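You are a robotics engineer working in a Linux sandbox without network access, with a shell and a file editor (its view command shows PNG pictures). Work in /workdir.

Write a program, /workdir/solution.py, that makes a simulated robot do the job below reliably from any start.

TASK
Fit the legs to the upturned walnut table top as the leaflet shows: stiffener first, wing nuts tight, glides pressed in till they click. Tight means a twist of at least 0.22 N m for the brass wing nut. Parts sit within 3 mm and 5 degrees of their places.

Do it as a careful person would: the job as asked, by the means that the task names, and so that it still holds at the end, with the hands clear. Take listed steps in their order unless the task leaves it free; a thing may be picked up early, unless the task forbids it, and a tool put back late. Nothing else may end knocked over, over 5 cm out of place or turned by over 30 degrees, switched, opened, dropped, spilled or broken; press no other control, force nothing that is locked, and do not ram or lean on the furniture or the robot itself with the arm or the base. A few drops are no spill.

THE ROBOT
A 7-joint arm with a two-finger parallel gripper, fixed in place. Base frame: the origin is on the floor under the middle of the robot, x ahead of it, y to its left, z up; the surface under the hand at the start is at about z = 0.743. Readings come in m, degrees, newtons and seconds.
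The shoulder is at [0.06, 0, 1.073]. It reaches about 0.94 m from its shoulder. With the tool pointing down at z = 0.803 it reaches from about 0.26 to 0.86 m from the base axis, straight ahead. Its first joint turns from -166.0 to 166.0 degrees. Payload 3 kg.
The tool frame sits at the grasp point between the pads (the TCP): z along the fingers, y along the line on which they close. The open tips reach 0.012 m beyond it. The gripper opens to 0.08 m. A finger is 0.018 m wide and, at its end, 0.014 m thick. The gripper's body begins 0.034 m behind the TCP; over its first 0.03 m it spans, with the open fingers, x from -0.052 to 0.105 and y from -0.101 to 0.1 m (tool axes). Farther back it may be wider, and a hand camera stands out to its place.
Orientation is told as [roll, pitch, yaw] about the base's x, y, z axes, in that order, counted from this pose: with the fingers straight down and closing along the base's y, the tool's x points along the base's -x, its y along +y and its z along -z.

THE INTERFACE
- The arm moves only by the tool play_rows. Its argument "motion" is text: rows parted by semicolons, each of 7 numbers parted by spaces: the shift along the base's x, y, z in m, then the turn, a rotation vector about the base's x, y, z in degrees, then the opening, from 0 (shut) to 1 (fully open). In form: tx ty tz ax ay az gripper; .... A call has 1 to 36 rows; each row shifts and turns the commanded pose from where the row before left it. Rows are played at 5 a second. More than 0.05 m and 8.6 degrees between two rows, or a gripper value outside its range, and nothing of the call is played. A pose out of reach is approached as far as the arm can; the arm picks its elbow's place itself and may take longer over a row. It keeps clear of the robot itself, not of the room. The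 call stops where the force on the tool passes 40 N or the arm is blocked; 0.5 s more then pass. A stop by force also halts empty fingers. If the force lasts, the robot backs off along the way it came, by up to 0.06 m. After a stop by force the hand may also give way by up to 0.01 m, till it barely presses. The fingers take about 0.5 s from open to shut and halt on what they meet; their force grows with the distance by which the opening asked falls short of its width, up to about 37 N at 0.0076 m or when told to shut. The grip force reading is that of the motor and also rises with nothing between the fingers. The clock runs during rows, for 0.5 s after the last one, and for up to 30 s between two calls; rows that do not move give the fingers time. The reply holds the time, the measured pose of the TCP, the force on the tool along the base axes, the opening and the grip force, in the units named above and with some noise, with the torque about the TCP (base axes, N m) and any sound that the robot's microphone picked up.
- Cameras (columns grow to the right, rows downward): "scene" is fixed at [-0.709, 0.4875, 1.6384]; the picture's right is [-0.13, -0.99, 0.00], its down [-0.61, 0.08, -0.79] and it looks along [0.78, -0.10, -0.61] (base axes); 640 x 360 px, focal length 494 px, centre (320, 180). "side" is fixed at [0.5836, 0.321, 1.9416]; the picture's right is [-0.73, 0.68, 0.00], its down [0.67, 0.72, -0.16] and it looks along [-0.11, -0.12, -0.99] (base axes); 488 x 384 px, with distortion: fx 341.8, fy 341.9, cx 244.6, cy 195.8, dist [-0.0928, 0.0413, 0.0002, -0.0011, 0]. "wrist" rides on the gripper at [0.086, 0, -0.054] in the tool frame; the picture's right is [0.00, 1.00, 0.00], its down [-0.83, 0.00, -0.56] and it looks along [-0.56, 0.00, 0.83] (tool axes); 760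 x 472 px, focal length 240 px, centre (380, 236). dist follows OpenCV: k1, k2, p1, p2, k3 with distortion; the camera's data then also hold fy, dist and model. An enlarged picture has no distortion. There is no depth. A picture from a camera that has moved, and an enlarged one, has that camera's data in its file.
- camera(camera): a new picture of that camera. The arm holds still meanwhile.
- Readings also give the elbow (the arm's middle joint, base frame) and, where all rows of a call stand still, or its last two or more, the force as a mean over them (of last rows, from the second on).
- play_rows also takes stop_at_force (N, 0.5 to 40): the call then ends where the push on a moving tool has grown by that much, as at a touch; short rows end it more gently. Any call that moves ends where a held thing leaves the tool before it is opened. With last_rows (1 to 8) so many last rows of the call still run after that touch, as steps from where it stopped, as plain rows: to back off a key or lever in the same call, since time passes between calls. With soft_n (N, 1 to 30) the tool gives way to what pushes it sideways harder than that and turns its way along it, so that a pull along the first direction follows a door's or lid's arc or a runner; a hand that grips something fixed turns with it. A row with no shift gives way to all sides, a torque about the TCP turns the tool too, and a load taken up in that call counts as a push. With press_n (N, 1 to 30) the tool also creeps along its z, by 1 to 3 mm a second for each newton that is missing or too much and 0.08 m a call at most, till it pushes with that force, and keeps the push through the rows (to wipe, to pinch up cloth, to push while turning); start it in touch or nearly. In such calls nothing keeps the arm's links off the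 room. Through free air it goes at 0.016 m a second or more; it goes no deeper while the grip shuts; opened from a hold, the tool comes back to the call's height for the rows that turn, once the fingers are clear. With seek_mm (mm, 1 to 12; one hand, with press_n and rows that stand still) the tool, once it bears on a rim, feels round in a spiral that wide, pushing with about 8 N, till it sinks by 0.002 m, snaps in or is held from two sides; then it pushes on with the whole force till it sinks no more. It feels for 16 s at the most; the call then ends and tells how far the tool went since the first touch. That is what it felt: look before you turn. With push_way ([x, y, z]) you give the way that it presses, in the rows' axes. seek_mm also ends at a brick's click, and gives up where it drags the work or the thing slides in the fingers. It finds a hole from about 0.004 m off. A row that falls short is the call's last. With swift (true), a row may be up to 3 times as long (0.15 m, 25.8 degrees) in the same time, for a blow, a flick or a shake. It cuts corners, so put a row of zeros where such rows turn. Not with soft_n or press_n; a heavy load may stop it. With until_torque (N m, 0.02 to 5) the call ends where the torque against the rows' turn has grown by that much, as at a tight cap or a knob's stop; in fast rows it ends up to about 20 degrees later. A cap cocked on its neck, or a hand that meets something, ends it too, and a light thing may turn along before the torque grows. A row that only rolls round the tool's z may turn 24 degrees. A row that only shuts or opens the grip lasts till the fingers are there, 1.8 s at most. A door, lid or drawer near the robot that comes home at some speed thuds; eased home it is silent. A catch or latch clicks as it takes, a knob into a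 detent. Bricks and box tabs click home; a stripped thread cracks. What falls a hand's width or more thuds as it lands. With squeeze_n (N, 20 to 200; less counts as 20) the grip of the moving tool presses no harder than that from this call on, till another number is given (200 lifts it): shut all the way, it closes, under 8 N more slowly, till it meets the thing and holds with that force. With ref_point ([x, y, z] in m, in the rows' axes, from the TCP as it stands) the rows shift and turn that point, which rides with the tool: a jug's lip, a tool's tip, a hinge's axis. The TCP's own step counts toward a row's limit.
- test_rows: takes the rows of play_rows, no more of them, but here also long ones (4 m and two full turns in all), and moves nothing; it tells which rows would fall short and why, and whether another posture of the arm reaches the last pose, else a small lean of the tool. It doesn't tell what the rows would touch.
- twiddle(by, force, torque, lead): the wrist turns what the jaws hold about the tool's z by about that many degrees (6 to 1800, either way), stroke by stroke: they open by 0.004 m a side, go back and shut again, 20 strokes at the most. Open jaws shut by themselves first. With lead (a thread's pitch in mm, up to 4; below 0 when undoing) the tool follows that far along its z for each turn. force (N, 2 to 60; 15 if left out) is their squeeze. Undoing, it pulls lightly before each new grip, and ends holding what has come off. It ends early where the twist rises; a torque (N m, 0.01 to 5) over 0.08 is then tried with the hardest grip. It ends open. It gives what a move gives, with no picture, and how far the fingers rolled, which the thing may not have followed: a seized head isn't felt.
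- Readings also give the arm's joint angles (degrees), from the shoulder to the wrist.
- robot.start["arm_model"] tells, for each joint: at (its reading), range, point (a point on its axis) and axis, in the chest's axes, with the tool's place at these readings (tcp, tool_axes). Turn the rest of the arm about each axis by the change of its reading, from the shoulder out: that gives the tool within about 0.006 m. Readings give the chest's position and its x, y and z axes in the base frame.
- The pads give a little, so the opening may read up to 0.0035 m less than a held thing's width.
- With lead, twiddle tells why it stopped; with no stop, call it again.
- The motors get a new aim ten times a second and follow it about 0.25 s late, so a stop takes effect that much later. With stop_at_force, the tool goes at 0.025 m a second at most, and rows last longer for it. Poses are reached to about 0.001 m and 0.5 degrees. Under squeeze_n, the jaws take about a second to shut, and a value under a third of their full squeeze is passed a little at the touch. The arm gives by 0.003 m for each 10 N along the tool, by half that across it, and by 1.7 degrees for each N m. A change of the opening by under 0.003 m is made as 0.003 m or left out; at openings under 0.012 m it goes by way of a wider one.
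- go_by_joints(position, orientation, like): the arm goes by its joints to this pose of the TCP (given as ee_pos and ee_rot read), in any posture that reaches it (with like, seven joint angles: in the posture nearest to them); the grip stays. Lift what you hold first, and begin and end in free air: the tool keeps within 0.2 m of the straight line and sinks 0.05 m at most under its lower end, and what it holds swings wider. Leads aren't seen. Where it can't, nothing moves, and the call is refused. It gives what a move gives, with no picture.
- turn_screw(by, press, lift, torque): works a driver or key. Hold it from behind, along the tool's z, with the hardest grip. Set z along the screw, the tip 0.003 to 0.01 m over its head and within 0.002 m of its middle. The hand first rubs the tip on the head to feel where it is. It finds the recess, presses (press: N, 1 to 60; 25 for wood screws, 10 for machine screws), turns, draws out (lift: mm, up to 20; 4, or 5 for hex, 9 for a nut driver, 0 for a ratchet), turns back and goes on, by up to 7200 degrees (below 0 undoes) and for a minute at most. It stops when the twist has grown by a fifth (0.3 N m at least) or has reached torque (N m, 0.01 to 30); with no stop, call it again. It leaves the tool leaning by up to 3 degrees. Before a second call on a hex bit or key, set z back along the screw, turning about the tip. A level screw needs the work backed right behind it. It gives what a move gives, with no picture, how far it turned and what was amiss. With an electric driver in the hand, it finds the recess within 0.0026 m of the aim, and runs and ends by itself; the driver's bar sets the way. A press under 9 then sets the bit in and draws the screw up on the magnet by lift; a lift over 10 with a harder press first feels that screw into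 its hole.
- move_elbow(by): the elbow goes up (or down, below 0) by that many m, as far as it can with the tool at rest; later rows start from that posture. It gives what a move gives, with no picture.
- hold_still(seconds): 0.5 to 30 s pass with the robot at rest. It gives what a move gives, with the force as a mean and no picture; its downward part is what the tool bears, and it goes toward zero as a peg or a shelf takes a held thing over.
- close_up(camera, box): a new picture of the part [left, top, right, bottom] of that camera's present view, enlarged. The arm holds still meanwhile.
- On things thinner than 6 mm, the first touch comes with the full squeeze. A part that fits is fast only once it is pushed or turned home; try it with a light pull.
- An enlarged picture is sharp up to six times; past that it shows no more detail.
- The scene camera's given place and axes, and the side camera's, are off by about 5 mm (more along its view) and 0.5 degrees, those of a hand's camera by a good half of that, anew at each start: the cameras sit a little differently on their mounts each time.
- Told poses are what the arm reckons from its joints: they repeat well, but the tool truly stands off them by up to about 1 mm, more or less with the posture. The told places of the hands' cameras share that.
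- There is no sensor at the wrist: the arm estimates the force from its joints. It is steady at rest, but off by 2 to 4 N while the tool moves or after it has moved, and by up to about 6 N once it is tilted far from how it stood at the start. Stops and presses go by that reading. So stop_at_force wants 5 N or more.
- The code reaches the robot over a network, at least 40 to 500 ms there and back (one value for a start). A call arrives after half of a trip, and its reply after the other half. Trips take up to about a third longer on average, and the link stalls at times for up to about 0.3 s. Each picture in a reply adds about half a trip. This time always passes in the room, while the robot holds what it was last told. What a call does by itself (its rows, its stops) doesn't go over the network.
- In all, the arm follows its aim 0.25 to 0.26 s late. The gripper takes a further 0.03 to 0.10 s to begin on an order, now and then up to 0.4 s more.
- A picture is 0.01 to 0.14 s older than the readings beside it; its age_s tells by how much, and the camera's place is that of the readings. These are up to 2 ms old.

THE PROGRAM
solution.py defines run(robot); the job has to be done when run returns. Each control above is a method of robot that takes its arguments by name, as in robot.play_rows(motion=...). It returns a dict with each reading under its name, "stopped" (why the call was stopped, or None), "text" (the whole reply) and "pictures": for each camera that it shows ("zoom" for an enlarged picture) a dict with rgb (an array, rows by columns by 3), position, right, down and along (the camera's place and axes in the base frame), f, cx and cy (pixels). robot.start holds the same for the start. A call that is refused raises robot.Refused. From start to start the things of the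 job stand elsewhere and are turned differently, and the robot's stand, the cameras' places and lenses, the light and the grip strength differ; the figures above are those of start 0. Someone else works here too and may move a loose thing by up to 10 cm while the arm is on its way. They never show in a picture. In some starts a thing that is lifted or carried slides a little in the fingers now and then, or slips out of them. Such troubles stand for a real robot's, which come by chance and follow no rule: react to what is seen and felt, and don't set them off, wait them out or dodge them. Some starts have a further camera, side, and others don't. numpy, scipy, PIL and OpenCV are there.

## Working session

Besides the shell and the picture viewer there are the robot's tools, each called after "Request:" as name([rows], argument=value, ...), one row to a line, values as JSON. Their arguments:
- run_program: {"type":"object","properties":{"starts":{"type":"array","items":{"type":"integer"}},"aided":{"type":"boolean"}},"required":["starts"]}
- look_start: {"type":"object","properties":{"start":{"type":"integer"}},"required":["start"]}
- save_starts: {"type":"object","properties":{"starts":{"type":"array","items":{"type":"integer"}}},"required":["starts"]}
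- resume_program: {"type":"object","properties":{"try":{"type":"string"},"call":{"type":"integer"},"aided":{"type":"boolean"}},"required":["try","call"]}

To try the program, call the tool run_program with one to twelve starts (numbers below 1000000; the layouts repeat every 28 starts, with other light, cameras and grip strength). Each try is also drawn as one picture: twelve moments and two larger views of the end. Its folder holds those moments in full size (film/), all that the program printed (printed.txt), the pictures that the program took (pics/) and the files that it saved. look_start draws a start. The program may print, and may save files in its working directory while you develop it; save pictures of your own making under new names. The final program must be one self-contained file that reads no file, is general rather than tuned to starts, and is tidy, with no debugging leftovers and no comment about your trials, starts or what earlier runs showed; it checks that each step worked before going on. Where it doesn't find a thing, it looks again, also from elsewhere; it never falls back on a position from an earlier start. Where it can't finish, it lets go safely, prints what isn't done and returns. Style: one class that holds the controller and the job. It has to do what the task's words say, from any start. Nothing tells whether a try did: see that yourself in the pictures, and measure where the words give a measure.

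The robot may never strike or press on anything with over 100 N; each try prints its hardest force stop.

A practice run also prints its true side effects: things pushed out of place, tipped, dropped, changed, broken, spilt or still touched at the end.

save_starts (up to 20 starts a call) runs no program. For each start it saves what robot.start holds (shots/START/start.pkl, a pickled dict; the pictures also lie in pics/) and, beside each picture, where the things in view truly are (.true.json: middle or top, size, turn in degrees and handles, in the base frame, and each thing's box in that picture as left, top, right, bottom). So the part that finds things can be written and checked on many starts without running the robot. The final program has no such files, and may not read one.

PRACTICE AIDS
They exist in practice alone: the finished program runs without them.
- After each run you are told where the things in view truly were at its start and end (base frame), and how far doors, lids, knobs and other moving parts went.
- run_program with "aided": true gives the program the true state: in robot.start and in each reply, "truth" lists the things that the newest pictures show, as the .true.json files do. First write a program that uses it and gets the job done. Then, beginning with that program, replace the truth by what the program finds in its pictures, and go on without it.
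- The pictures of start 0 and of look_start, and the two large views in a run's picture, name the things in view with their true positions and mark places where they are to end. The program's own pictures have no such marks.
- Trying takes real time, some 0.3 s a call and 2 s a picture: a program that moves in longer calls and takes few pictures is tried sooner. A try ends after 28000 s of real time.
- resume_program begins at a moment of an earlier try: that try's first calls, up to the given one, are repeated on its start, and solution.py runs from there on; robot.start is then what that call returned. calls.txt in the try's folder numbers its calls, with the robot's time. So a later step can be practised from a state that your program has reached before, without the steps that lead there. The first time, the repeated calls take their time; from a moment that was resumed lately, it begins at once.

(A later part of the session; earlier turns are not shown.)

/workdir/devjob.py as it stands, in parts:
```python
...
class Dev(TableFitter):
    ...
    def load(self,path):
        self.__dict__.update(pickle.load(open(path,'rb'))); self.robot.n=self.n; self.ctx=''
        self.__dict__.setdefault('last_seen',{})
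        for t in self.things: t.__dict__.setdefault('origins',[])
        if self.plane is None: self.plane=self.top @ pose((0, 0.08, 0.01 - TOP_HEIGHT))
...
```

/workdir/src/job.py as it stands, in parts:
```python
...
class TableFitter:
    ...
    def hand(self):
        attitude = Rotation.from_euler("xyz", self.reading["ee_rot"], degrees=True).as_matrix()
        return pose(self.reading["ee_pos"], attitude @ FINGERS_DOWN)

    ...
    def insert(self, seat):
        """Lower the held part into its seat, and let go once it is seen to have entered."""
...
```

```bash
cd /workdir && cat src/plan.py
```

```text
# ---------------------------------------------------------------- room for the hand
# A chart holds the height of the highest thing over each cell of the bench, once for each margin,
# and the poses of the hand that have not worked out.

TIP, OPEN = 0.0129, 0.08
SHOULDER = np.array([0.06, 0.0, 1.073])
UPPER_ARM, FOREARM, LONGEST, SHORTEST, MOST_TWIST = 0.3266, 0.3928, 0.713, 0.235, 156
CELL, CHART_CORNER, CHART_SIZE = 0.002, np.array([-0.5, -1.1]), (850, 1100)
BARE, CLOSE, NEAR, ROOMY = 0.0, 0.002, 0.006, 0.016
LEANS = (0, *(side * lean for lean in (10, 20, 27, 34, 41, 45, 49) for side in (1, -1)))

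SKINS = {kind: skin_of([solid.corners for solid in model.solids], CELL) for kind, model in SHAPES.items()}
CAMERA_BOX = corners_of((-0.014,) * 3, (0.014,) * 3) @ turn(Y, -34).T + (0.092, 0, -0.062)
BODY_SKIN = skin_of([np.vstack([corners_of((-0.022, -0.102, -0.05), (0.022, 0.102, -0.034)),
                                corners_of((-0.032, -0.104, -0.16), (0.032, 0.104, -0.08))]),
                     corners_of((-0.053, -0.017, -0.08), (-0.02, 0.017, -0.035)),
                     np.vstack([CAMERA_BOX, corners_of((0.02, -0.014, -0.125), (0.03, 0.014, -0.095))]),
                     drum(0.046, -0.2, -0.103, count=12).solids[0].corners], 0.01)
FINGER_SKIN = skin_of([corners_of((-0.009, 0, -0.008), (0.009, 0.0145, TIP)), finger_solids(0.0)[3]], 0.004)
BOWL = np.array([turn(Z, yaw) @ turn(Y, pitch) @ X for yaw in range(0, 360, 20) for pitch in range(0, 91, 20)])


def cells_of(points):
    return tuple(np.clip(((points[:, :2] - CHART_CORNER) / CELL).astype(int), 0, np.array(CHART_SIZE) - 1).T)


def chart_of(clouds, floor, shunned):
    heights = np.full(CHART_SIZE, floor, np.float32)
    for points in clouds:
        np.maximum.at(heights, cells_of(points), points[:, 2].astype(np.float32))
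    sizes = {margin: 2 * round(margin / CELL) + 1 for margin in (BARE, CLOSE, NEAR, ROOMY)}
    return Record(heights={margin: cv2.dilate(heights, cv2.getStructuringElement(cv2.MORPH_ELLIPSE, (size, size)))
                           for margin, size in sizes.items()}, shunned=shunned)


def depth_in(chart, points, margin):
    """How far the points would have to rise to be clear."""
    return float((chart.heights[margin][cells_of(points)] - points[:, 2]).max())


def free_along(chart, points, shift):
    """Whether the points stay clear all the way through a shift."""
    shares = np.linspace(0, 1, int(np.linalg.norm(shift) / 0.01) + 5)
    return depth_in(chart, np.vstack([points + share * shift for share in shares]), BARE) < 0


def finger_skin(width):
    return np.vstack([(FINGER_SKIN + (0, width / 2, 0)) * (1, side, 1) for side in (-1, 1)])


def wrist_of(hand):
    """The two ends of the short link behind the hand."""
    front = hand[:3, 3] - 0.2104 * hand[:3, 2]
    back = SHOULDER - front
    return front, front + 0.088 * unit(back - (back @ hand[:3, 2]) * hand[:3, 2])


def stretch_of(hand):
    return np.linalg.norm(wrist_of(hand)[1] - SHOULDER)


def forearm_of(hand):
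    """The way from the wrist along the forearm, with the elbow at its highest; also the way to the shoulder."""
    line = SHOULDER - wrist_of(hand)[1]
    stretch, back = np.linalg.norm(line), unit(line)
    bend = np.degrees(np.arccos(min(1.0, (FOREARM ** 2 + stretch ** 2 - UPPER_ARM ** 2) / (2 * FOREARM * stretch))))
    return turn(unit(np.cross(back, Z)), bend + 12) @ back, back


def arm_skin(hand):
    """The underside of the wrist and of the forearm, which bulges to its left, wherever the elbow may swing."""
    (front, wrist), (steepest, back), shares = wrist_of(hand), forearm_of(hand), np.linspace(-1, 1, 5)
    forearms = Rotation.from_rotvec(np.outer(35 * shares, back), degrees=True).apply(steepest)
    across = np.cross(hand[:3, 2], wrist - front)
    swing = np.arctan(forearms[-1] @ across / (forearms[-1] @ (wrist - front)))
    links = Rotation.from_rotvec(np.outer(swing * shares, hand[:3, 2])).apply(wrist - front)
    lefts = unit(np.cross(hand[:3, 2], links))
    centres = [front + links + aside * lefts + along * forearms
               for aside, along in ((0, 0), (0.04, 0), (0.08, 0), (0.065, 0.08), (0.03, 0.16), (0, 0.24))]
    return (np.vstack([front, front + links / 2, *centres])[:, None] + 0.055 * BOWL).reshape(-1, 3)


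def body_depth(chart, hand, margin):
    return depth_in(chart, np.vstack([apply(hand, BODY_SKIN), arm_skin(hand)]), margin) + margin / 2


def lifted_clear(chart, hand, skin):
    """The pose, raised as far as the hand and these points on it need to be well clear of everything."""
    return shifted(hand, Z * max(0.0, body_depth(chart, hand, ROOMY) + 0.006,
                                 depth_in(chart, apply(hand, skin), ROOMY) + 0.012))


def hand_at(position, yaw, tilt=(0, 0, 0)):
    return pose(position, turn(tilt, 1.0) @ turn(Z, yaw) @ FINGERS_DOWN)


def stance_of(hand):
    """The hand's pose as position, tilt and yaw, the yaw counted the way that the last joint can turn."""
    tilt, middle = aligning(-Z, hand[:3, 2]), heading(hand[:3, 3] - SHOULDER) + 45
    yaw = heading(-(tilt.T @ hand[:3, 0]))
    return np.r_[hand[:3, 3], turn_vector(tilt), middle + wrap(yaw - middle)]


def clear_of_shoulder(hand):
    """The pose, moved outward if the arm can't fold up that far."""
    front = wrist_of(hand)[0] - SHOULDER
    lack = SHORTEST + 0.07 - np.linalg.norm(front[:2])
    return shifted(hand, max(0.0, lack) * unit(front * (1, 1, 0)))


def side_on(place):
    """A pose of the hand from which a bar lies right across the wrist camera's picture."""
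    way = (place[:3, 3] - SHOULDER) * (1, 1, 0)
    spot = SHOULDER + unit(way) * np.clip(np.linalg.norm(way), 0.38, 0.72)
    return hand_at((*spot[:2], BENCH + 0.17), heading(way) + wrap(heading(place[:3, 1]) - heading(way), 180))


def way_between(start, end, step=0.04, angle=8.0):
    first, last = stance_of(start), stance_of(end)
    change = last - first
    count = max(np.linalg.norm(change[:3]) / step, (np.linalg.norm(change[3:6]) + abs(change[6])) / angle, 1)
    stances = np.linspace(first, last, int(np.ceil(count - 1e-6)) + 1)[1:]
    return [hand_at(stance[:3], stance[6], stance[3:6]) for stance in stances]


def alike(first, second):
    """Whether two poses of the hand differ by little more than their height."""
    change = change_between(first, second)
    return np.linalg.norm(change[:2]) < 0.015 and np.linalg.norm(change[3:]) < 13


def strain_of(chart, hand):
    """How awkward a pose of the hand is; infinite where it is out of reach or has no room."""
    stretch, lean = stretch_of(hand), angle_between(hand[:3, 2], -Z)
    if not SHORTEST < stretch < LONGEST or lean > 56:
        return np.inf
    twist = abs(stance_of(hand)[6] - heading(hand[:3, 3] - SHOULDER) - 45)
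    forearm, back = forearm_of(hand)
    flex = angle_between(back, -hand[:3, 2]) - angle_between(back, forearm)
    if twist > MOST_TWIST or flex < -22 or body_depth(chart, hand, NEAR) > 0:
        return np.inf
    return (200 * max(0.0, stretch - 0.695) + 30 * max(0.0, 0.28 - stretch) + (twist / 130) ** 4 + lean / 20
            + max(0.0, 19 - flex) / 15 + 1.5 * (body_depth(chart, hand, ROOMY) > 0)
            + 4 * sum(alike(hand, other) for other in chart.shunned))


# ---------------------------------------------------------------- grips

def pinch(point, closing, width, wanted, needed, cost=0.0, gap=0.014, squared=None, play=0.0):
    """A way to take a part: the point and the closing direction in its axes, its width there, how far the pads should
    and must reach below that point, how much wider they open, which of its axes they turn to lie between them and,
    where they meet a thin edge, by how much they may stand off it to either side."""
    return Record(point=np.array(point), closing=closing, width=width, wanted=wanted, needed=needed, cost=cost, gap=gap,
                  turn=np.eye(3) if squared is None else aligning(squared, closing), play=play)


def makeshift(kind, closing, up):
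    """A pinch over a part's outermost points, which serves only to lift it to a better place."""
    axes = np.array([closing, np.cross(up, closing), up])
    spread = CORNERS[kind] @ axes.T
    return pinch((spread.min(axis=0) + spread.max(axis=0)) / 2 @ axes, closing, np.ptp(spread[:, 0]), 0.005, 0.002, 15)


def pinches_of(kind, place):
    up = place[2, :3]
    across = unit(np.cross(Z, up)) if abs(up[2]) < 0.997 else X
    if kind == "stiffener":
        spots = np.linspace(-0.028, 0.028, 5)
        shallow = [pinch((x, 0, 0.007), Y, 0.014, 0.0008, -0.001, 3000 * x * x) for x in spots]
        deep = [pinch((x, 0, 0.007), unit(np.cross(up, X)), 0.014, 0.012, 0.003, 2000 * x * x, gap=0.02, squared=Y)
                for x in spots]
        return deep + shallow if abs(up[0]) < 0.06 and abs(up[1]) < 0.04 else deep
    if kind == "frame":
        heights, needed = ((0.095,), 0.012) if up[2] > 0.8 else ((0.06, 0.075, 0.09), 0.005)
        return [pinch((0, side * (0.1073 + 0.173 * z), z), turn(X, -9.8 * side) @ Y, 0.022, 0.014, needed,
                      40 * (z - heights[0]), gap=0.024) for side in (-1, 1) for z in heights]
    if kind == "nut" and abs(up[2]) < 0.75:
        return [pinch((0, 0, 0.007), unit(Z - up[2] * up), 0.0145, 0.005, 0.001, 2, gap=0.018, squared=Z),
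                *[pinch((0, 0, 0.013), X, 0.038, 0.012, 0.004)] * bool(abs(up[0]) < 0.14)]
    if kind == "nut":
        return [pinch((0, 0, 0.013), X, 0.039, 0.009 if up[2] > 0 else 0.006, 0.0015, 2, play=0.0075),
                *(pinch((0, 0, 0.005), toward(90 + yaw), 0.016, 0.0035, 0.0, abs(yaw) / 15)
                  for yaw in range(-18, 19, 9))]
    closings = [turn(Z, yaw) @ across for yaw in range(0, 180, 15)]
    if kind == "washer":
        return [pinch(CENTRES[kind], closing, 0.024, 0.006, -0.0012, play=0.0075) for closing in closings]
    if abs(up[2]) < 0.97:
        return [pinch((0, 0, 0.018), across, 0.026, 0.005, 0.002),
                *(makeshift(kind, turn(up, yaw) @ across, up) for yaw in range(50, 131, 10) if abs(up[2]) < 0.2)]
    return [pinch((0, 0, 0.0155), closing, 0.026, 0.004, 0.002) for closing in closings]


def finger_room(others, way, hand, point, reach):
    """The best way to fit the fingers in round a point: opened less, moved aside or raised; None if there is none."""
    best, sideways = None, unit(np.cross(hand[:3, 1], Z))
    asides = way.play * np.array([0, -0.4, 0.4, -0.7, 0.7, -1, 1]) if way.play else [0]
    for margin, gap, aside in product((CLOSE, BARE), (way.gap, 0.007), asides):
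        cost = 1.5 * (gap < way.gap) + 3 * (margin < CLOSE) + 200 * abs(aside)
        start = shifted(hand, aside * sideways)
        if best and cost >= best.cost or stretch_of(start) > LONGEST:
            continue
        fingers = apply(start, np.vstack([finger_skin(way.width + gap), finger_skin(way.width - 0.002)]))
        lift = max(0.0, depth_in(others, fingers, margin) + 0.001)
        x, _, z = apply(inverse(start), point - lift * Z)
        cover = min(TIP - z, 0.009 - abs(x)) if way.play else reach - lift
        lack = max(0.0, 0.003 - cover) if way.play else 0.0
        cost += (1.5 * (depth_in(others, fingers, NEAR) > lift) + 300 * lift
                 + lack * (1500 + 60 * angle_between(hand[:3, 2], -Z)))
        if cover >= way.needed and cost < (best.cost if best else np.inf):
            best = Record(hand=shifted(start, lift * Z), pinch=way, opening=way.width + gap, cost=cost,
                          deeper=(lift + 0.002) * (min(lift, lack) > 0.001))
    return best


def grips_on(thing, chart, others, pinches=None):
    """All poses in which the hand can take a thing, given the charts with and without that thing."""
    found = []
    for way in pinches or pinches_of(thing.kind, thing.place):
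        point, closing = apply(thing.place, way.point), thing.place[:3, :3] @ way.closing
        if abs(closing[2]) > 0.38:
            continue
        roll = aligning(closing * (1, 1, 0), closing)
        for side, lean in product((-90, 90), LEANS):
            rotation = roll @ turn(Z, heading(closing) + side) @ turn(Y, lean) @ FINGERS_DOWN
            tips = (corners_of((-0.009, 0, TIP - 0.0038), (0.009, 0, TIP - 0.0038)) @ rotation[2]).min()
            reach = way.wanted + 0.003 * abs(np.sin(np.radians(lean)))
            hand = pose(point - rotation @ (0, 0, 0.0038) - roll[:, 2] * (reach + tips), rotation)
            grip = finger_room(others, way, hand, point, reach)
            if grip:
                grip.cost += way.cost + strain_of(chart, grip.hand)
                grip.part = thing.place @ pose(way.point, way.turn) @ pose(-way.point)
                found.append(grip)
    return sorted((grip for grip in found if np.isfinite(grip.cost)), key=lambda grip: grip.cost)


# For each kind: the turn after which its seat repeats, the height over the seat at which it enters, the least
# and the most height at which it may be let go, and the height at which it then comes to rest.
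ENTRIES = {
    "stiffener": Record(period=180, entry=0.014, least=0.004, most=0.012, rest=0.0),
    "frame": Record(period=180, entry=0.020, least=0.0003, most=0.002, rest=0.0),
    "washer": Record(period=15, entry=0.016, least=0.003, most=0.011, rest=0.0),
    "nut": Record(period=15, entry=0.014, least=0.0078, most=0.009, rest=0.0079),
    "glide": Record(period=15, entry=0.010, least=0.002, most=0.006, rest=0.0015),
}

# The tilts through which a part that lies wrong can be righted step by step.
RIGHTING = {"frame": (16,), "nut": (20, 32, 40, 115), "glide": (48, 90, 98, 104)}


def misfit(kind, place, seat):
    """How far a part stands off its seat at the most, sideways and upward."""
    yaw = heading(seat[:3, :3].T @ place[:3, 0])
    ideal = spun(seat, yaw if kind in SMALL else yaw - wrap(yaw, 180))
    offsets = apply(place, CORNERS[kind]) - apply(ideal, CORNERS[kind])
    return np.linalg.norm(offsets[:, :2], axis=1).max(), offsets[:, 2].max()


def poses_in(kind, seat):
    """How a part may lie that has gone into its seat, all the way or not."""
    if kind == "stiffener":
        return [seat, *(seat @ pose((side * 0.005, 0, 0.007), turn(Y, -side * 2.7)) for side in (-1, 1))]
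    return [seat @ level((0, 0, height), yaw) for height in np.arange(0, ENTRIES[kind].entry + 0.002, 0.002)
            for yaw in range(0, 180, 10 if kind == "nut" else 180)]


def drops_into(kind, seat):
    """The ways to let a held part go into its seat, as a function of how it is held."""
    way = ENTRIES[kind]
    drops = [Record(place=spun(seat, yaw), least=way.least, most=way.most, cost=0.0)
             for yaw in range(0, 360, way.period)]
    return lambda held: drops


def drops_onto(thing, top, others, groove_filled):
    """The ways to set a held part down on the top: as nearly upright as may be, or else as it lies now.
    At the top's ends the hand has room to lean far, so parts that lie wrong are also righted there."""
    lying = inverse(top) @ thing.place
    tilt, across = tilt_of(lying), thing.kind == "frame" and groove_filled
    rows = (0.105, -0.105) if thing.kind == "frame" and not groove_filled else (0.04, -0.04, 0.105, -0.105)
    spots = [np.array([x, y, 0.0]) for x in (0, -0.065, 0.065) for y in rows]
    spots = [spot for spot in spots if depth_in(others, apply(top, spot + BOWL * (0.025, 0.025, 0)), ROOMY) < 0]
    spots = spots[:4] if thing.kind in SMALL else spots + [x * X for x in (-0.105, 0, 0.105)] * across
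    ends = [np.array([x, 0, 0]) for x in (-0.183, 0.183)]

    def drops(held):
        attitudes, closing = [(np.eye(3), 0.0)], heading(held[1, :3])
        attitudes += [(turn(X, side * less) @ turn(Z, -closing), less / 12)
                      for less in RIGHTING.get(thing.kind, ()) if less < tilt - 25 for side in (-1, 1)]
        if thing.kind == "nut" and abs(held[1, 2]) > 0.9:
            attitudes = [(turn(X, 90) @ turn(Z, yaw), 30.0) for yaw in (18, -18, 162, -162)]
        elif thing.kind == "glide" and abs(held[1, 2]) > 0.6:
            attitudes = [(lying[:3, :3], 22.0)]
        elif tilt > 20 and lying[2, 3] < -0.005:
            attitudes.append((lying[:3, :3], 22.0))
        for rotation, cost in [*attitudes, (FINGERS_DOWN @ held[:3, :3], 40.0 if tilt > 20 else 60.0)]:
            if (rotation @ held[2, :3])[2] > -0.55:
                continue
            for spot, yaw in product(spots + ends * (thing.kind == "nut" and 0 < cost < 4), range(0, 360, 30)):
                place = resting(thing.kind, turn(Z, yaw) @ rotation, spot, 0.0)
                skin = apply(place, SKINS[thing.kind][::7])
                on_top = np.all(np.abs(skin[:, :2]) < (0.197, 0.142))
                in_groove = np.all(np.abs(skin[:, :2]) < (0.16, 0.014), axis=1).any()
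                if on_top and (across or not in_groove) and depth_in(others, apply(top, skin), NEAR) < 0.001:
                    way = spot if thing.kind in SMALL else change_between(lying, place) * (2, 2, 0, 0, 0, 0.003)
                    toil = 12 * np.linalg.norm(way) + 4 * abs(place[0, 2]) * (cost > 5)
                    yield Record(place=top @ place, least=0.0005, most=0.014, cost=cost + toil)
    return drops


def best_drop(chart, held, width, drops):
    """The least awkward of the drops, with the height at which the fingers have room to let go; or None."""
    fingers, best = finger_skin(width + 0.004), None
    for drop in drops:
        hand = drop.place @ inverse(held)
        if hand[2, 2] > -0.55:
            continue
        height = max(drop.least, depth_in(chart, apply(hand, fingers), CLOSE) + 0.0017)
        if height <= drop.most:
            strain = drop.cost + strain_of(chart, shifted(hand, height * Z)) + 150 * (height - drop.least)
            if strain < (best.strain if best else np.inf):
                best = Record(**{**vars(drop), "height": height, "strain": strain})
    return best


def best_grip(thing, chart, others, drops, near, pull):
    """The least awkward grip with which a thing can be taken and brought to one of the drops; or None.
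    Each degree by which it differs from the pose near counts against it with the weight pull."""
    grips = grips_on(thing, chart, others)
    for grip in grips:
        twist = abs(stance_of(grip.hand) - stance_of(near))[6]
        grip.cost += pull * (angle_between(grip.hand[:3, 2], near[:3, 2]) + twist)
    best = None
    for grip in sorted(grips, key=lambda grip: grip.cost):
        if best and grip.cost > best.cost - 0.3:
            break
        held = inverse(grip.hand) @ grip.part
        drop = best_drop(others, held, grip.pinch.width, drops(held))
        if drop and grip.cost + drop.strain < (best.cost if best else np.inf):
            grip.cost += drop.strain
            best = grip
    return best


def hovering(chart, kind, hand):
    """A pose over a seat, drawn back from the camera as far as the held part would hide that seat."""
    above = shifted(hand, (ENTRIES[kind].entry + 0.02) * Z)
    back = shifted(above, -(0.04 if kind == "frame" else 0.03 * max(0.0, hand[2, 0])) * unit(hand[:3, 0] * (1, 1, 0)))
    return back if np.isfinite(strain_of(chart, back)) else above


def slides(thing, others, shifts):
    """Those of the shifts that a part is free to slide by, each with the grips that it then offers."""
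    skin = SKINS[thing.kind][::5]
    inward = np.clip(0.6 * (skin.mean(axis=0) - skin), -0.012, 0.012) @ thing.place[:3, :3].T
    core = apply(thing.place, skin) + inward * (1, 1, 0)
    return [(shift, grips_on(Record(kind=thing.kind, place=shifted(thing.place, shift)), others, others))
            for shift in shifts if free_along(others, core + 0.0015 * Z, shift)]


def best_drag(thing, chart, others, moves):
    """How the fingers pinch a bar anywhere and slide it by one of these moves to where it can be lifted; or None."""
    pinches = [pinch((x, 0, 0.007), Y, 0.014, 0.004, -0.001, 10 * abs(x)) for x in np.linspace(-0.135, 0.135, 11)]
    ways = []
    for hold, (shift, grips) in product(grips_on(thing, chart, others, pinches), moves):
        end = shifted(hold.hand, shift)
        if grips and free_along(others, apply(hold.hand, np.vstack([finger_skin(hold.opening), BODY_SKIN])), shift):
            twist = abs(hold.pinch.point[0] * (shift @ thing.place[:3, 1]))
            cost = hold.cost + strain_of(others, end) + grips[0].cost + 15 * np.linalg.norm(shift) + 600 * twist
            ways.append(Record(opening=hold.opening, squeezed=0.0, start=hold.hand, end=end, cost=cost))
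    return min((way for way in ways if np.isfinite(way.cost)), key=lambda way: way.cost, default=None)


def best_sweep(thing, chart, others, moves):
    """How the narrowed fingers, or one of the open ones, push a part by one of these moves, best to where
    it can be taken; or None."""
    skin, best = apply(thing.place, SKINS[thing.kind][::5]), None
    middle = skin.mean(axis=0)
    for side, (shift, grips) in product((0, -1, 1), moves):
        ahead, length, opening = unit(shift), np.linalg.norm(shift), OPEN if side else 0.012
        toil = 5 * abs(side) + (grips[0].cost + 60 * length if grips else 40 - 60 * length)
        for yaw, lean, aside in product(range(0, 360, 30), LEANS[:11], (0, -0.005, 0.005, -0.01, 0.01)):
            if best and toil + 500 * abs(aside) > best.cost or side and abs(aside) > 0.005:
                continue
            rotation = turn(Z, heading(ahead) + yaw) @ turn(Y, lean) @ FINGERS_DOWN
            fingers = finger_skin(opening) @ rotation.T
            tips = fingers[(fingers[:, 2] < fingers[:, 2].min() + 0.012) & (side * fingers @ rotation[:, 1] >= 0)]
            spot = (middle - tips.mean(axis=0)) * (1, 1, 0) + (skin[:, 2].min() + 0.002 - tips[:, 2].min()) * Z
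            spot += aside * np.cross(Z, ahead) - (((tips + spot) @ ahead).max() - (skin @ ahead).min() + 0.006) * ahead
            start, end, fingers = pose(spot, rotation), pose(spot + 1.15 * shift, rotation), fingers + spot
            if (stretch_of(start) < LONGEST and depth_in(chart, fingers, BARE) < 0
                    and free_along(others, fingers, 1.15 * shift)):
                cost = toil + 500 * abs(aside) + max(strain_of(chart, start), strain_of(others, end))
                if cost < (best.cost if best else np.inf):
                    best = Record(opening=opening, squeezed=opening, start=start, end=end, cost=cost)
    return best


def best_tipping(thing, others):
    """How the fingers press down both wings of a nut that lies on its side with one wing raised, so that it comes
    to rest on them and can be taken by their tips; None for any other thing, or if there is no room."""
    up, axis = thing.place[2, :3], unit(thing.place[:3, 2] * (1, 1, 0) + 1e-9)
    if thing.kind != "nut" or abs(up[2]) > 0.2 or abs(up[0]) < 0.14:
        return None
    spot = apply(thing.place, (0, 0, 0.0275))
    spot[2] = apply(thing.place, SKINS["nut"])[:, 2].min() + TIP + 0.005
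    end = min((hand_at(spot, heading(axis) + yaw) for yaw in (0, 180)), key=lambda hand: strain_of(others, hand))
    if strain_of(others, end) > 7 or depth_in(others, apply(end, finger_skin(0.024)), CLOSE) > 0:
        return None
    return Record(opening=0.024, squeezed=0.024, start=shifted(end, 0.014 * Z - 0.004 * axis), end=end)


def best_press(chart, point):
    """The least awkward pose in which the shut fingers touch a point from above."""
    hands = []
    for yaw, lean in product(range(0, 360, 20), LEANS[:7]):
        rotation = turn(Z, yaw) @ turn(Y, lean) @ FINGERS_DOWN
        hands.append(pose(point - rotation @ (-0.007 * np.sign(lean), 0, TIP), rotation))
    return min(hands, key=lambda hand: strain_of(chart, hand))


# ---------------------------------------------------------------- strokes on a wing nut
# A lane is a run of yaws through which the hand, at some lean, can turn between the frame's legs.

def best_orbit(chart, nut):
    """Poses in which one finger of the open hand circles clockwise round a nut's hub, each with the bearing
    at which that finger then stands from the nut; the hand keeps its attitude. Empty if there is no room."""
    best, least = [], np.inf
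    for yaw, lean, side in product(range(0, 360, 10), (0, -8, 8), (-1, 1)):
        rotation, bearings = turn(Z, yaw) @ turn(Y, lean) @ FINGERS_DOWN, range(345, 0, -30)
        middle = nut + 0.015 * Z - rotation @ (0, side * (OPEN / 2 + 0.0072), TIP - 0.005)
        hands = [pose(middle + turn(Z, yaw) @ (0.011 * ray + np.sign(ray) * (0.009, 0.0072, 0)), rotation)
                 for ray in map(toward, bearings)]
        strain = max(strain_of(chart, hand) for hand in hands[1::3])
        if strain < least and all(np.isfinite(strain_of(chart, hand))
                                  and depth_in(chart, apply(hand, finger_skin(OPEN)), CLOSE) < 0 for hand in hands):
            best, least = [Record(hand=hand, bearing=yaw + bearing) for hand, bearing in zip(hands, bearings)], strain
    return best


def turning_hand(nut, yaw, lean):
    return pose(nut + (TIP + 0.004) * Z, turn(Z, yaw) @ turn(Y, lean) @ FINGERS_DOWN)


def open_to(chart, hand):
    return np.isfinite(strain_of(chart, hand)) and not any(alike(hand, other) for other in chart.shunned)


def lanes_at(chart, nut):
    lanes = []
    yaws = heading(nut - SHOULDER) + 45 + np.arange(-MOST_TWIST, MOST_TWIST + 1, 3)
    for lean in (0, -12, 12, -22, 22, -32, 32):
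        for free, run in groupby(yaws, lambda yaw: open_to(chart, turning_hand(nut, yaw, lean))):
            run = list(run)
            if free and len(run) > 4:
                lanes.append(Record(lean=lean, first=run[-1], last=run[1]))
    return lanes


def best_stroke(lanes, wings):
    """The lane and the yaw at which to shut the fingers, so as to turn wings at this yaw farthest clockwise.

    Shut within about 25 degrees of the wings' line, the pads take the hub and drive the wings once they lag
    by 28; up to 55 degrees they wedge the wings on; beyond that they take them by their tips."""
    best = None
    for lane in lanes:
        for yaw in np.arange(lane.last, lane.first + 1, 3):
            lag = (wings - yaw + 15) % 180 - 15
            gain = yaw - lane.last + (lag - 28) * (lag < 55)
            merit = (min(gain, 50) - 15 * (lag > 26) - 6 * max(0, lag - 64) - 12 * max(0, 15 - gain)
                     - abs(lane.lean) / 2)
            if not best or merit > best[0]:
                best = merit, lane, yaw
    return best[1:]
```

```bash
cd /workdir && ls runs/067_start115; sed -n '528,540p' runs/067_start115/calls.txt | cut -c1-1500
```

```text
calls.txt
dbg
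film
film.png
joints.pkl
log.txt
pics
printed.txt
solution.py
st
views.pkl
528 1179.9 s play_rows
529 1180.2 s close_up
530 1181.5 s test_rows
531 1186.9 s play_rows
532 1188.3 s play_rows
533 1189.6 s play_rows
534 1189.9 s camera
535 1190.5 s test_rows
536 1197.3 s play_rows
537 1197.7 s camera
538 1200.3 s test_rows
539 1201.7 s play_rows
540 1202.9 s play_rows
```

```bash
cd /workdir && cat devjob.py | head -150; ls runs/067_start115/st | tail -30 | tr '\n' ' '; ls runs/067_start115/film
```

```text
import pickle,time,os,json,traceback
np.set_printoptions(precision=2,suppress=True,linewidth=200)
LOG=open('log.txt','w')
def log(*a): print(*a,file=LOG,flush=True)
MM=np.array([1e3,1e3,1e3,1,1,1])
class Counted:
    def __init__(s,robot): s.r=robot; s.n=0; s.start=robot.start; s.Refused=robot.Refused; s.seen=set()
    def __getattr__(s,k):
        def f(**a):
            s.n+=1
            try: r=getattr(s.r,k)(**a)
            except s.Refused as e: log(s.n,'REFUSED',k,e); raise
            if k=='test_rows':
                key=''.join(c for c in r['text'] if not c.isdigit())[:60]
                if key not in s.seen or 'short' in key: s.seen.add(key); log(s.n,'test',r['text'][:400])
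            return r
        return f
def show(v,items,tag):
    im=np.ascontiguousarray((255*(v.image/255.)**0.7).astype(np.uint8))
    for kind,place in items:
        place=inverse(v.camera)@place; model=SHAPES[kind]
        s,n=drawn(model,place,v); m=in_sight(model,place,v)
        for p,q in zip(s[m],n[m]):
            t=q[::-1]*(1,-1)*2; cv2.line(im,tuple(((p-t)*16).astype(int)),tuple(((p+t)*16).astype(int)),(0,255,0),1,cv2.LINE_AA,4)
    cv2.putText(im,'%d %s'%(ME.robot.n,tag),(5,20),0,0.7,(255,255,0),2)
    os.makedirs('dbg',exist_ok=True); cv2.imwrite('dbg/%04d_%s.jpg'%(ME.robot.n,tag),im[...,::-1])
_fits_of=fits_of
def fits_of(views,kind,guesses,*a,**k):
    F=_fits_of(views,kind,guesses,*a,**k)
    if ME.ctx=='line_up' and F and len(guesses)==1:
        log(ME.robot.n,'  host',kind,(change_between(guesses[0],F[0].place)*MM),'sup %.2f'%F[0].support)
        for i,v in enumerate(views): show(v,[(kind,F[0].place)],'host%d'%i)
    if ME.ctx=='read_nut' and F:
        b=max(F,key=lambda f:f.support); ME.nutfit=b
        if b.support<0.6: show(views[0],[(kind,b.place)],'readnut')
    return F
_misfit=misfit
def misfit(kind,place,seat):
    r=_misfit(kind,place,seat)
    if ME.ctx in('insert','press'): log(ME.robot.n,'  misfit %.1f up %.1f'%(r[0]*1e3,r[1]*1e3))
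    return r
def traced(name,quiet=False):
    def f(self,*a,**k):
        old=self.ctx; self.ctx=name
        if not quiet: log(self.robot.n,'>>',name,*[x.kind for x in a if hasattr(x,'kind')],'t=%.0f'%(time.time()-self.t0))
        try: return getattr(TableFitter,name)(self,*a,**k)
        except Setback as e:
            if not hasattr(e,'told'): e.told=1; log(self.robot.n,'SETBACK in',name,e)
            raise
        finally: self.ctx=old
    return f
class Dev(TableFitter):
    verbose=False; ctx=''; limit=99; setbacks=0
    def __init__(self,robot):
        global ME; ME=self; self.t0=time.time()
        super().__init__(Counted(robot))
    def rel(self,place):
        p=inverse(self.top)@place if self.things else place
        return '%s yaw %.0f tilt %.1f'%((p[:3,3]*1e3).round(1),heading(p[:3,0]),tilt_of(p))
    def say(self,tag=''):
        r=self.reading
        log(self.robot.n,tag,'pos',np.array(r['ee_pos'])*1e3,'F',np.array(r.get('mean force',r['force'])),'Tz',r['torque'][2],'w',r['gripper_width'],(r['stopped'] or '')[:90],r.get('heard') or '')
    def play(self,way,**k):
        try: s=super().play(way,**k)
        except Setback: self.say('LOST'); raise
        with open('joints.pkl','ab') as f: pickle.dump((self.robot.n,self.hand,self.reading['joint angles'],self.reading['elbow'],s),f)
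        if s or self.verbose or self.reading.get('heard'): self.say('STOP' if s else '')
        return s
    def lower(self,target,*a):
        r=super().lower(target,*a)
        if abs(r)>0.001: log(self.robot.n,'  lower off',change_between(target,self.hand)*MM,'F',np.array(self.reading['force']))
        return r
    def best_of(self,view,fits):
        b=super().best_of(view,fits)
        if fits:
            def ov(f): return colour_match(view,f.kind,f.place,self.walnut) if self.walnut is not None else Record(shown=0,overlap=0)
            C=sorted(fits,key=lambda f:(-f.merit,-f.support)); f=C[0]; c=ov(f)
            o=[g for g in C if g.kind!=f.kind or abs(tilt_of(g.place)-tilt_of(f.place))>15 or np.linalg.norm(g.place[:3,3]-f.place[:3,3])>0.003][:1]
            where=self.rel(f.place) if self.ctx!='check_cargo' else 'slip %s'%(change_between(self.held,inverse(self.hand)@f.place)*MM)
            log(self.robot.n,'  ',self.ctx,f.kind,'OK' if b else 'NO',where,'sup %.2f shown %.2f ovl %.2f'%(f.support,c.shown,c.overlap),*['| 2nd %s %.2f %.2f tilt %.0f'%(g.kind,g.support,ov(g).overlap,tilt_of(g.place)) for g in o])
            show(view,[(f.kind,f.place)],self.ctx+'_'+f.kind+('_ok' if b else '_no'))
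        else: log(self.robot.n,'  ',self.ctx,'no fits'); show(view,[],self.ctx+'_none')
        return b
    def wrist_view(self,p):
        v=super().wrist_view(p)
        with open('views.pkl','ab') as f: pickle.dump(dict(n=self.robot.n,hand=v.hand,camera=v.camera,width=self.width,things=self.things,held=self.held),f)
        return v
    def grip(self,o):
        super().grip(o)
        if o==0 and self.ctx=='take': self.say('  shut')
    def forget(self,thing): log(self.robot.n,'forget',thing.kind,self.rel(thing.place)); super().forget(thing)
    def calibrate(self):
        s=super().calibrate(); log('calib',change_between(np.eye(4),inverse(MOUNT)@self.mount)*MM,bool(s),self.top[:3,3]*1e3); return s
    def take(self,thing,goal,g):
        log(self.robot.n,'MOVE',thing.kind,self.rel(thing.place),'seat' if goal else 'STAGE','lean %.0f cost %.1f w %.3f'%(angle_between(g.hand[:3,2],-Z),g.cost,g.pinch.width),g.pinch.point)
        return traced('take')(self,thing,goal,g)
    def push(self,thing,way):
        log(self.robot.n,'PUSH',thing.kind,self.rel(thing.place),'open',way.opening,'by',self.top[:3,:3].T@(way.end-way.start)[:3,3]*1e3)
        return traced('push')(self,thing,way)
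    def advance(self,seat):
        self.save('c%04d'%self.robot.n)
        try: super().advance(seat)
        except Setback as e:
            if not hasattr(e,'told'): log(self.robot.n,'SETBACK',e)
            raise
    def stroke(self,nut):
        self.tw=[]; w=heading(nut.place[:3,0]); l,y=best_stroke(lanes_at(self.chart(nut),nut.place[:3,3]),w)
        r=super().stroke(nut); log(self.robot.n,'  stroke lean',l.lean,'lag %.0f room %.0f'%((w-y+15)%180-15,y-l.last),'T',np.array(self.tw),'w',self.ww); return r
    def shift_top(self,place):
        log(self.robot.n,'TOP shifted',change_between(self.top,place)*MM); super().shift_top(place)
    def unwind(self):
        j=self.reading['joint angles']; super().unwind()
        if j is not self.reading['joint angles']: log(self.robot.n,'unwind',np.array(j),np.array(self.reading['joint angles']))
    tw=[]; ww=0
    def twist(self):
        t=super().twist(); self.tw=self.tw+[t]; self.ww=self.width; return t
    def recover(self):
        self.setbacks+=1
        if self.setbacks>self.limit: raise SystemError('too many setbacks')
        traced('recover')(self)
    def save(self,name):
        os.makedirs('st',exist_ok=True)
        pickle.dump({k:v for k,v in self.__dict__.items() if k not in('robot','reading','t0','limit','setbacks','get_bearings','nutfit','rng','prev')}|{'n':self.robot.n},open('st/'+name+'.pkl','wb'))
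    def load(self,path):
        self.__dict__.update(pickle.load(open(path,'rb'))); self.robot.n=self.n; self.ctx=''
        self.__dict__.setdefault('last_seen',{})
        for t in self.things: t.__dict__.setdefault('origins',[])
        if self.plane is None: self.plane=self.top @ pose((0, 0.08, 0.01 - TOP_HEIGHT))
for _n in ('insert','set_down','tighten','press','survey'): setattr(Dev,_n,traced(_n))
for _n in ('check_cargo','line_up','refind','scan','find_holder','find_leaflet','check_top','inspect'): setattr(Dev,_n,traced(_n,True))
def dev_run(robot,load=None,limit=8):
    c=Dev(robot); c.limit=limit
    if load: c.load(load); c.get_bearings=lambda: None
    try: c.work()
    except Exception: s=traceback.format_exc(); log(s); print(s[-200:])
    print('calls',c.robot.n,'setbacks',c.setbacks,'%.0fs'%(time.time()-c.t0)); log('END')
c0051.pkl c0080.pkl c0108.pkl c0111.pkl c0143.pkl c0168.pkl c0193.pkl c0219.pkl c0244.pkl c0247.pkl c0271.pkl c0295.pkl c0320.pkl c0345.pkl c0369.pkl c0390.pkl c0416.pkl c0496.pkl c0522.pkl c0529.pkl c0537.pkl c0544.pkl c0571.pkl c0578.pkl c0604.pkl c0611.pkl c0640.pkl 00_0s.png
01_48s.png
02_89s.png
03_152s.png
04_216s.png
05_335s.png
06_466s.png
07_708s.png
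08_828s.png
09_1021s.png
10_1197s.png
11_1413s.png
```

```bash
cd /workdir && grep -h "40 N" runs/06[0-9]_*/log.txt runs/05[0-9]_*/log.txt -l; for f in $(grep -l "40 N" runs/06[0-9]_*/log.txt runs/05[5-9]_*/log.txt); do echo == $f; grep -B3 "STOP.*40 N" $f | cut -c1-170; done
```

```text
runs/062_start70/log.txt
runs/066_start71/log.txt
runs/067_start108/log.txt
runs/067_start115/log.txt
runs/051_start7/log.txt
runs/053_start10/log.txt
runs/053_start12/log.txt
runs/054_start19/log.txt
runs/054_start20/log.txt
runs/057_start14/log.txt
== runs/062_start70/log.txt
4     top OK [496.   79.5 769.4] yaw 90 tilt 0.0 sup 0.96 shown 0.00 ovl 0.00
5 test every row is in reach
7 STOP pos [435.9  79.6 784.2] F [ 1.  -0.9  1.7] Tz -0.07 w 0.0203 stopped in row 23: the force on the tool passed its limit at 40 N (the readings are from a 
== runs/066_start71/log.txt
4     top OK [362.6 408.4 770.5] yaw 135 tilt 0.0 sup 0.95 shown 0.00 ovl 0.00
5 test every row is in reach
7 STOP pos [320.2 365.9 783.3] F [-0.8 -0.3  0.6] Tz -0.1 w 0.0197 stopped in row 28: the force on the tool passed its limit at 40 N (the readings are from a 
== runs/067_start108/log.txt
69   host top [-0.03  0.07  0.08  0.   -0.    0.01] sup 0.93
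73    check_cargo stiffener OK slip [-0.   -0.29  0.    0.   -0.   -0.22] sup 1.05 shown 0.42 ovl 0.96
73   misfit 0.3 up 9.4
74 STOP pos [404.2 374.5 784.6] F [-1.96  0.88 -0.23] Tz 0.11 w 0.0208 stopped in row 1: the force on the tool passed its limit at 40 N (the readings are from af 
== runs/067_start115/log.txt
529   misfit 0.8 up 1.0
529 MOVE glide [-129.  -188.3  -31. ] yaw 45 tilt 0.2 seat lean 34 cost 7.4 w 0.026 [0.   0.   0.02]
529 >> take glide glide t=1222
531 STOP pos [175.2 262.7 899.9] F [-3.2 -2.3  2.2] Tz 0.29 w 0.08 stopped in row 22: the force on the tool passed its limit at 40 N (the readings are from a 
== runs/057_start14/log.txt
101 MOVE stiffener [327.2 216.3  24.1] yaw 86 tilt 34.9 STAGE lean 20 cost 10.5 w 0.014 [0.   0.   0.01]
101 >> take stiffener t=201
107    refind stiffener OK [332.1 220.8  12.9] yaw 88 tilt 33.7 sup 0.71 shown 1.00 ovl 0.78 | 2nd stiffener 0.69 0.73 tilt 35
109 STOP pos [ 709.3 -247.4  838.1] F [ 1.56  0.94 22.73] Tz 0.09 w 0.0338 stopped in row 22: the force on the tool passed its limit at 40 N (the readings are from a 
```

```bash
cd /workdir && cat dev.py | head -40; cat > /tmp/t30.py <<'EOF'
import pickle,sys,numpy as np
sys.path.insert(0,'/workdir')
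from dev import *
f=open('/workdir/runs/067_start115/joints.pkl','rb')
while True:
    try: n,hand,j,el,s=pickle.load(f)
    except EOFError: break
    if 526<=n<=557: print(n,(hand[:3,3]*1e3).round(1),'z',hand[:3,2].round(2),'x',hand[:3,0].round(2),np.round(j),np.round(el,3),(s or '')[:30])
EOF
python3 /tmp/t30.py
```

```text
import pickle,time,os,glob,json
for _f in ('head','geo','parts','vis','plan','find'):
    if os.path.exists(f'/workdir/src/{_f}.py'): exec(open(f'/workdir/src/{_f}.py').read())
np.set_printoptions(precision=3,suppress=True,linewidth=160)
def mkview(p):
    return Record(image=cv2.GaussianBlur(p['rgb'].astype(np.float32),(0,0),0.8),rgb=p['rgb'],f=p['f'],centre=np.array([p['cx'],p['cy']])-0.5,
      middle=np.array(p['rgb'].shape[1::-1])/2-0.5,free=np.ones(p['rgb'].shape[:2],np.float32),camera=pose(p['position'],Rotation.from_matrix(np.array([p['right'],p['down'],p['along']]).T).as_matrix()),told=pose(p['position'],Rotation.from_matrix(np.array([p['right'],p['down'],p['along']]).T).as_matrix()),blinds=[])
def overlay(view,model,place,im=None,col=(0,255,0)):
    if im is None: im=np.ascontiguousarray((255*(view.image/255.)**0.7).astype(np.uint8))
    s,n=drawn(model,place,view); v=in_sight(model,place,view)
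    for p,q in zip(s[v],n[v]):
        t=q[::-1]*(1,-1)*2
        cv2.line(im,tuple(((p-t)*16).astype(int)),tuple(((p+t)*16).astype(int)),col,1,cv2.LINE_AA,4)
    return im
def sheet(ims,cols,w=None,out='/tmp/a.png'):
    if w: ims=[cv2.resize(i,(w,int(i.shape[0]*w/i.shape[1])),interpolation=cv2.INTER_AREA) for i in ims]
    ims=list(ims)
    while len(ims)%cols: ims.append(ims[0]*0)
    cv2.imwrite(out,np.vstack([np.hstack(ims[k:k+cols]) for k in range(0,len(ims),cols)])[...,::-1])
def load_data(s):
    d=pickle.load(open(sorted(glob.glob(f'/workdir/runs/*_start{s}/data.pkl'))[-1],'rb'))
    for v in d['views']+[d['first']]: v.image=cv2.GaussianBlur(v.rgb.astype(np.float32),(0,0),0.8)
    return d
def run_pics(run):
    """call number -> png path"""
    calls=[l.split() for l in open(f'/workdir/runs/{run}/calls.txt')]
    ns=[int(c[0]) for c in calls if c[-1] in('camera','close_up')]
    files=sorted((f for f in glob.glob(f'/workdir/runs/{run}/pics/*.png') if not os.path.basename(f).startswith('000')),key=lambda f:int(os.path.basename(f).split('_')[0]))
    return dict(zip(ns[-len(files):],files))
def told_view(path):
    p=json.load(open(path[:-4]+'.json')); p['rgb']=cv2.imread(path)[...,::-1].copy(); return view_of(p)
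def state(run,n):
    f=[f for f in sorted(glob.glob(f'/workdir/runs/{run}/st/*.pkl')) if int(f[-8:-4])<=n][-1]; return Record(**pickle.load(open(f,'rb')))
def run_view(run,n):
    with open(f'/workdir/runs/{run}/views.pkl','rb') as f:
        while True:
            d=pickle.load(f)
            if d['n']==n: break
    v=told_view(run_pics(run)[n]); v.hand=d['hand']; v.camera=d['camera']; v.blinds=placed(inverse(inverse(d['hand'])@d['camera']),hand_solids(d['width'])); v.things=d['things']; v.held=d['held']; return v
def load_job():
526 [390.4 493.4 914.5] z [ 0. -0. -1.] x [ 0.17 -0.98  0.  ] [ 60.  19.  -4. 117.   2.  44. -45.] [0.156 0.156 1.344] stopped in row 17: the force o
527 [389.7 493.2 938.6] z [ 0.  0. -1.] x [ 0.17 -0.98  0.  ] [ 60.  17.  -4. 117.   2.  46. -45.] [0.15  0.145 1.351] 
528 [389.4 493.6 969.3] z [ 0. -0. -1.] x [ 0.17 -0.98  0.  ] [ 60.  14.  -4. 116.   1.  50. -44.] [0.144 0.134 1.359] 
531 [175.2 262.7 899.9] z [ 0.54 -0.14 -0.83] x [ 0.8  -0.22  0.56] [ 68. -23.  13. 172. -45.  43. -47.] [ 0.025 -0.037  1.396] stopped in row 22: the force o
532 [175.4 262.7 920. ] z [ 0.54 -0.15 -0.83] x [ 0.8  -0.22  0.56] [ 70. -27.  12. 172. -41.  46. -52.] [ 0.02  -0.063  1.391] 
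533 [175.5 262.7 919.9] z [ 0.54 -0.15 -0.83] x [ 0.8  -0.22  0.56] [ 70. -27.  12. 172. -41.  46. -52.] [ 0.02  -0.063  1.391] 
536 [ 347.7  247.6 1039.3] z [-0.  0. -1.] x [-0.7  -0.71  0.  ] [ 46. -28.  -5. 151.  -2.  56.  -3.] [ 0.013 -0.058  1.391] 
539 [ 347.7  247.4 1059.6] z [-0.  0. -1.] x [-0.7  -0.71  0.  ] [ 46. -29.  -5. 149.  -2.  60.  -3.] [ 0.007 -0.063  1.389] 
540 [ 347.8  247.4 1059.5] z [-0.  0. -1.] x [-0.7  -0.71  0.  ] [ 46. -29.  -5. 149.  -2.  60.  -3.] [ 0.007 -0.063  1.389] 
543 [ 346.   248.  1039.5] z [-0.  0. -1.] x [-0.7  -0.71  0.  ] [ 47. -28.  -6. 151.  -3.  56.  -2.] [ 0.015 -0.061  1.391] 
546 [173.9 262.8 891.2] z [ 0.74 -0.19 -0.65] x [ 0.63 -0.18  0.76] [ 63. -14.  28. 168. -54.  54. -30.] [0.022 0.011 1.397] 
549 [177.9 262.6 802. ] z [ 0.72 -0.21 -0.66] x [ 0.65 -0.15  0.75] [ 58.  11.  27. 161. -74.  55. -12.] [0.098 0.132 1.369] 
552 [175.8 263.1 799.5] z [ 0.73 -0.2  -0.65] x [ 0.63 -0.16  0.76] [ 59.  12.  27. 161. -75.  56.  -9.] [0.099 0.137 1.367] 
553 [175.8 263.2 793.4] z [ 0.73 -0.2  -0.65] x [ 0.63 -0.16  0.76] [ 59.  13.  26. 160. -76.  56.  -8.] [0.103 0.143 1.363] 
554 [175.8 263.6 767.6] z [ 0.73 -0.2  -0.65] x [ 0.63 -0.16  0.76] [ 60.  20.  25. 158. -80.  58.  -3.] [0.121 0.173 1.344] 
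555 [176.1 263.9 763.7] z [ 0.73 -0.2  -0.65] x [ 0.63 -0.16  0.76] [ 60.  21.  24. 157. -81.  58.  -3.] [0.123 0.177 1.34 ] 
556 [176.1 263.8 763.8] z [ 0.73 -0.2  -0.65] x [ 0.63 -0.16  0.76] [ 60.  21.  24. 157. -81.  58.  -3.] [0.123 0.177 1.34 ] 
557 [176.1 263.8 763.8] z [ 0.73 -0.2  -0.65] x [ 0.63 -0.16  0.76] [ 60.  21.  24. 157. -81.  58.  -3.] [0.123 0.177 1.34 ] 
```

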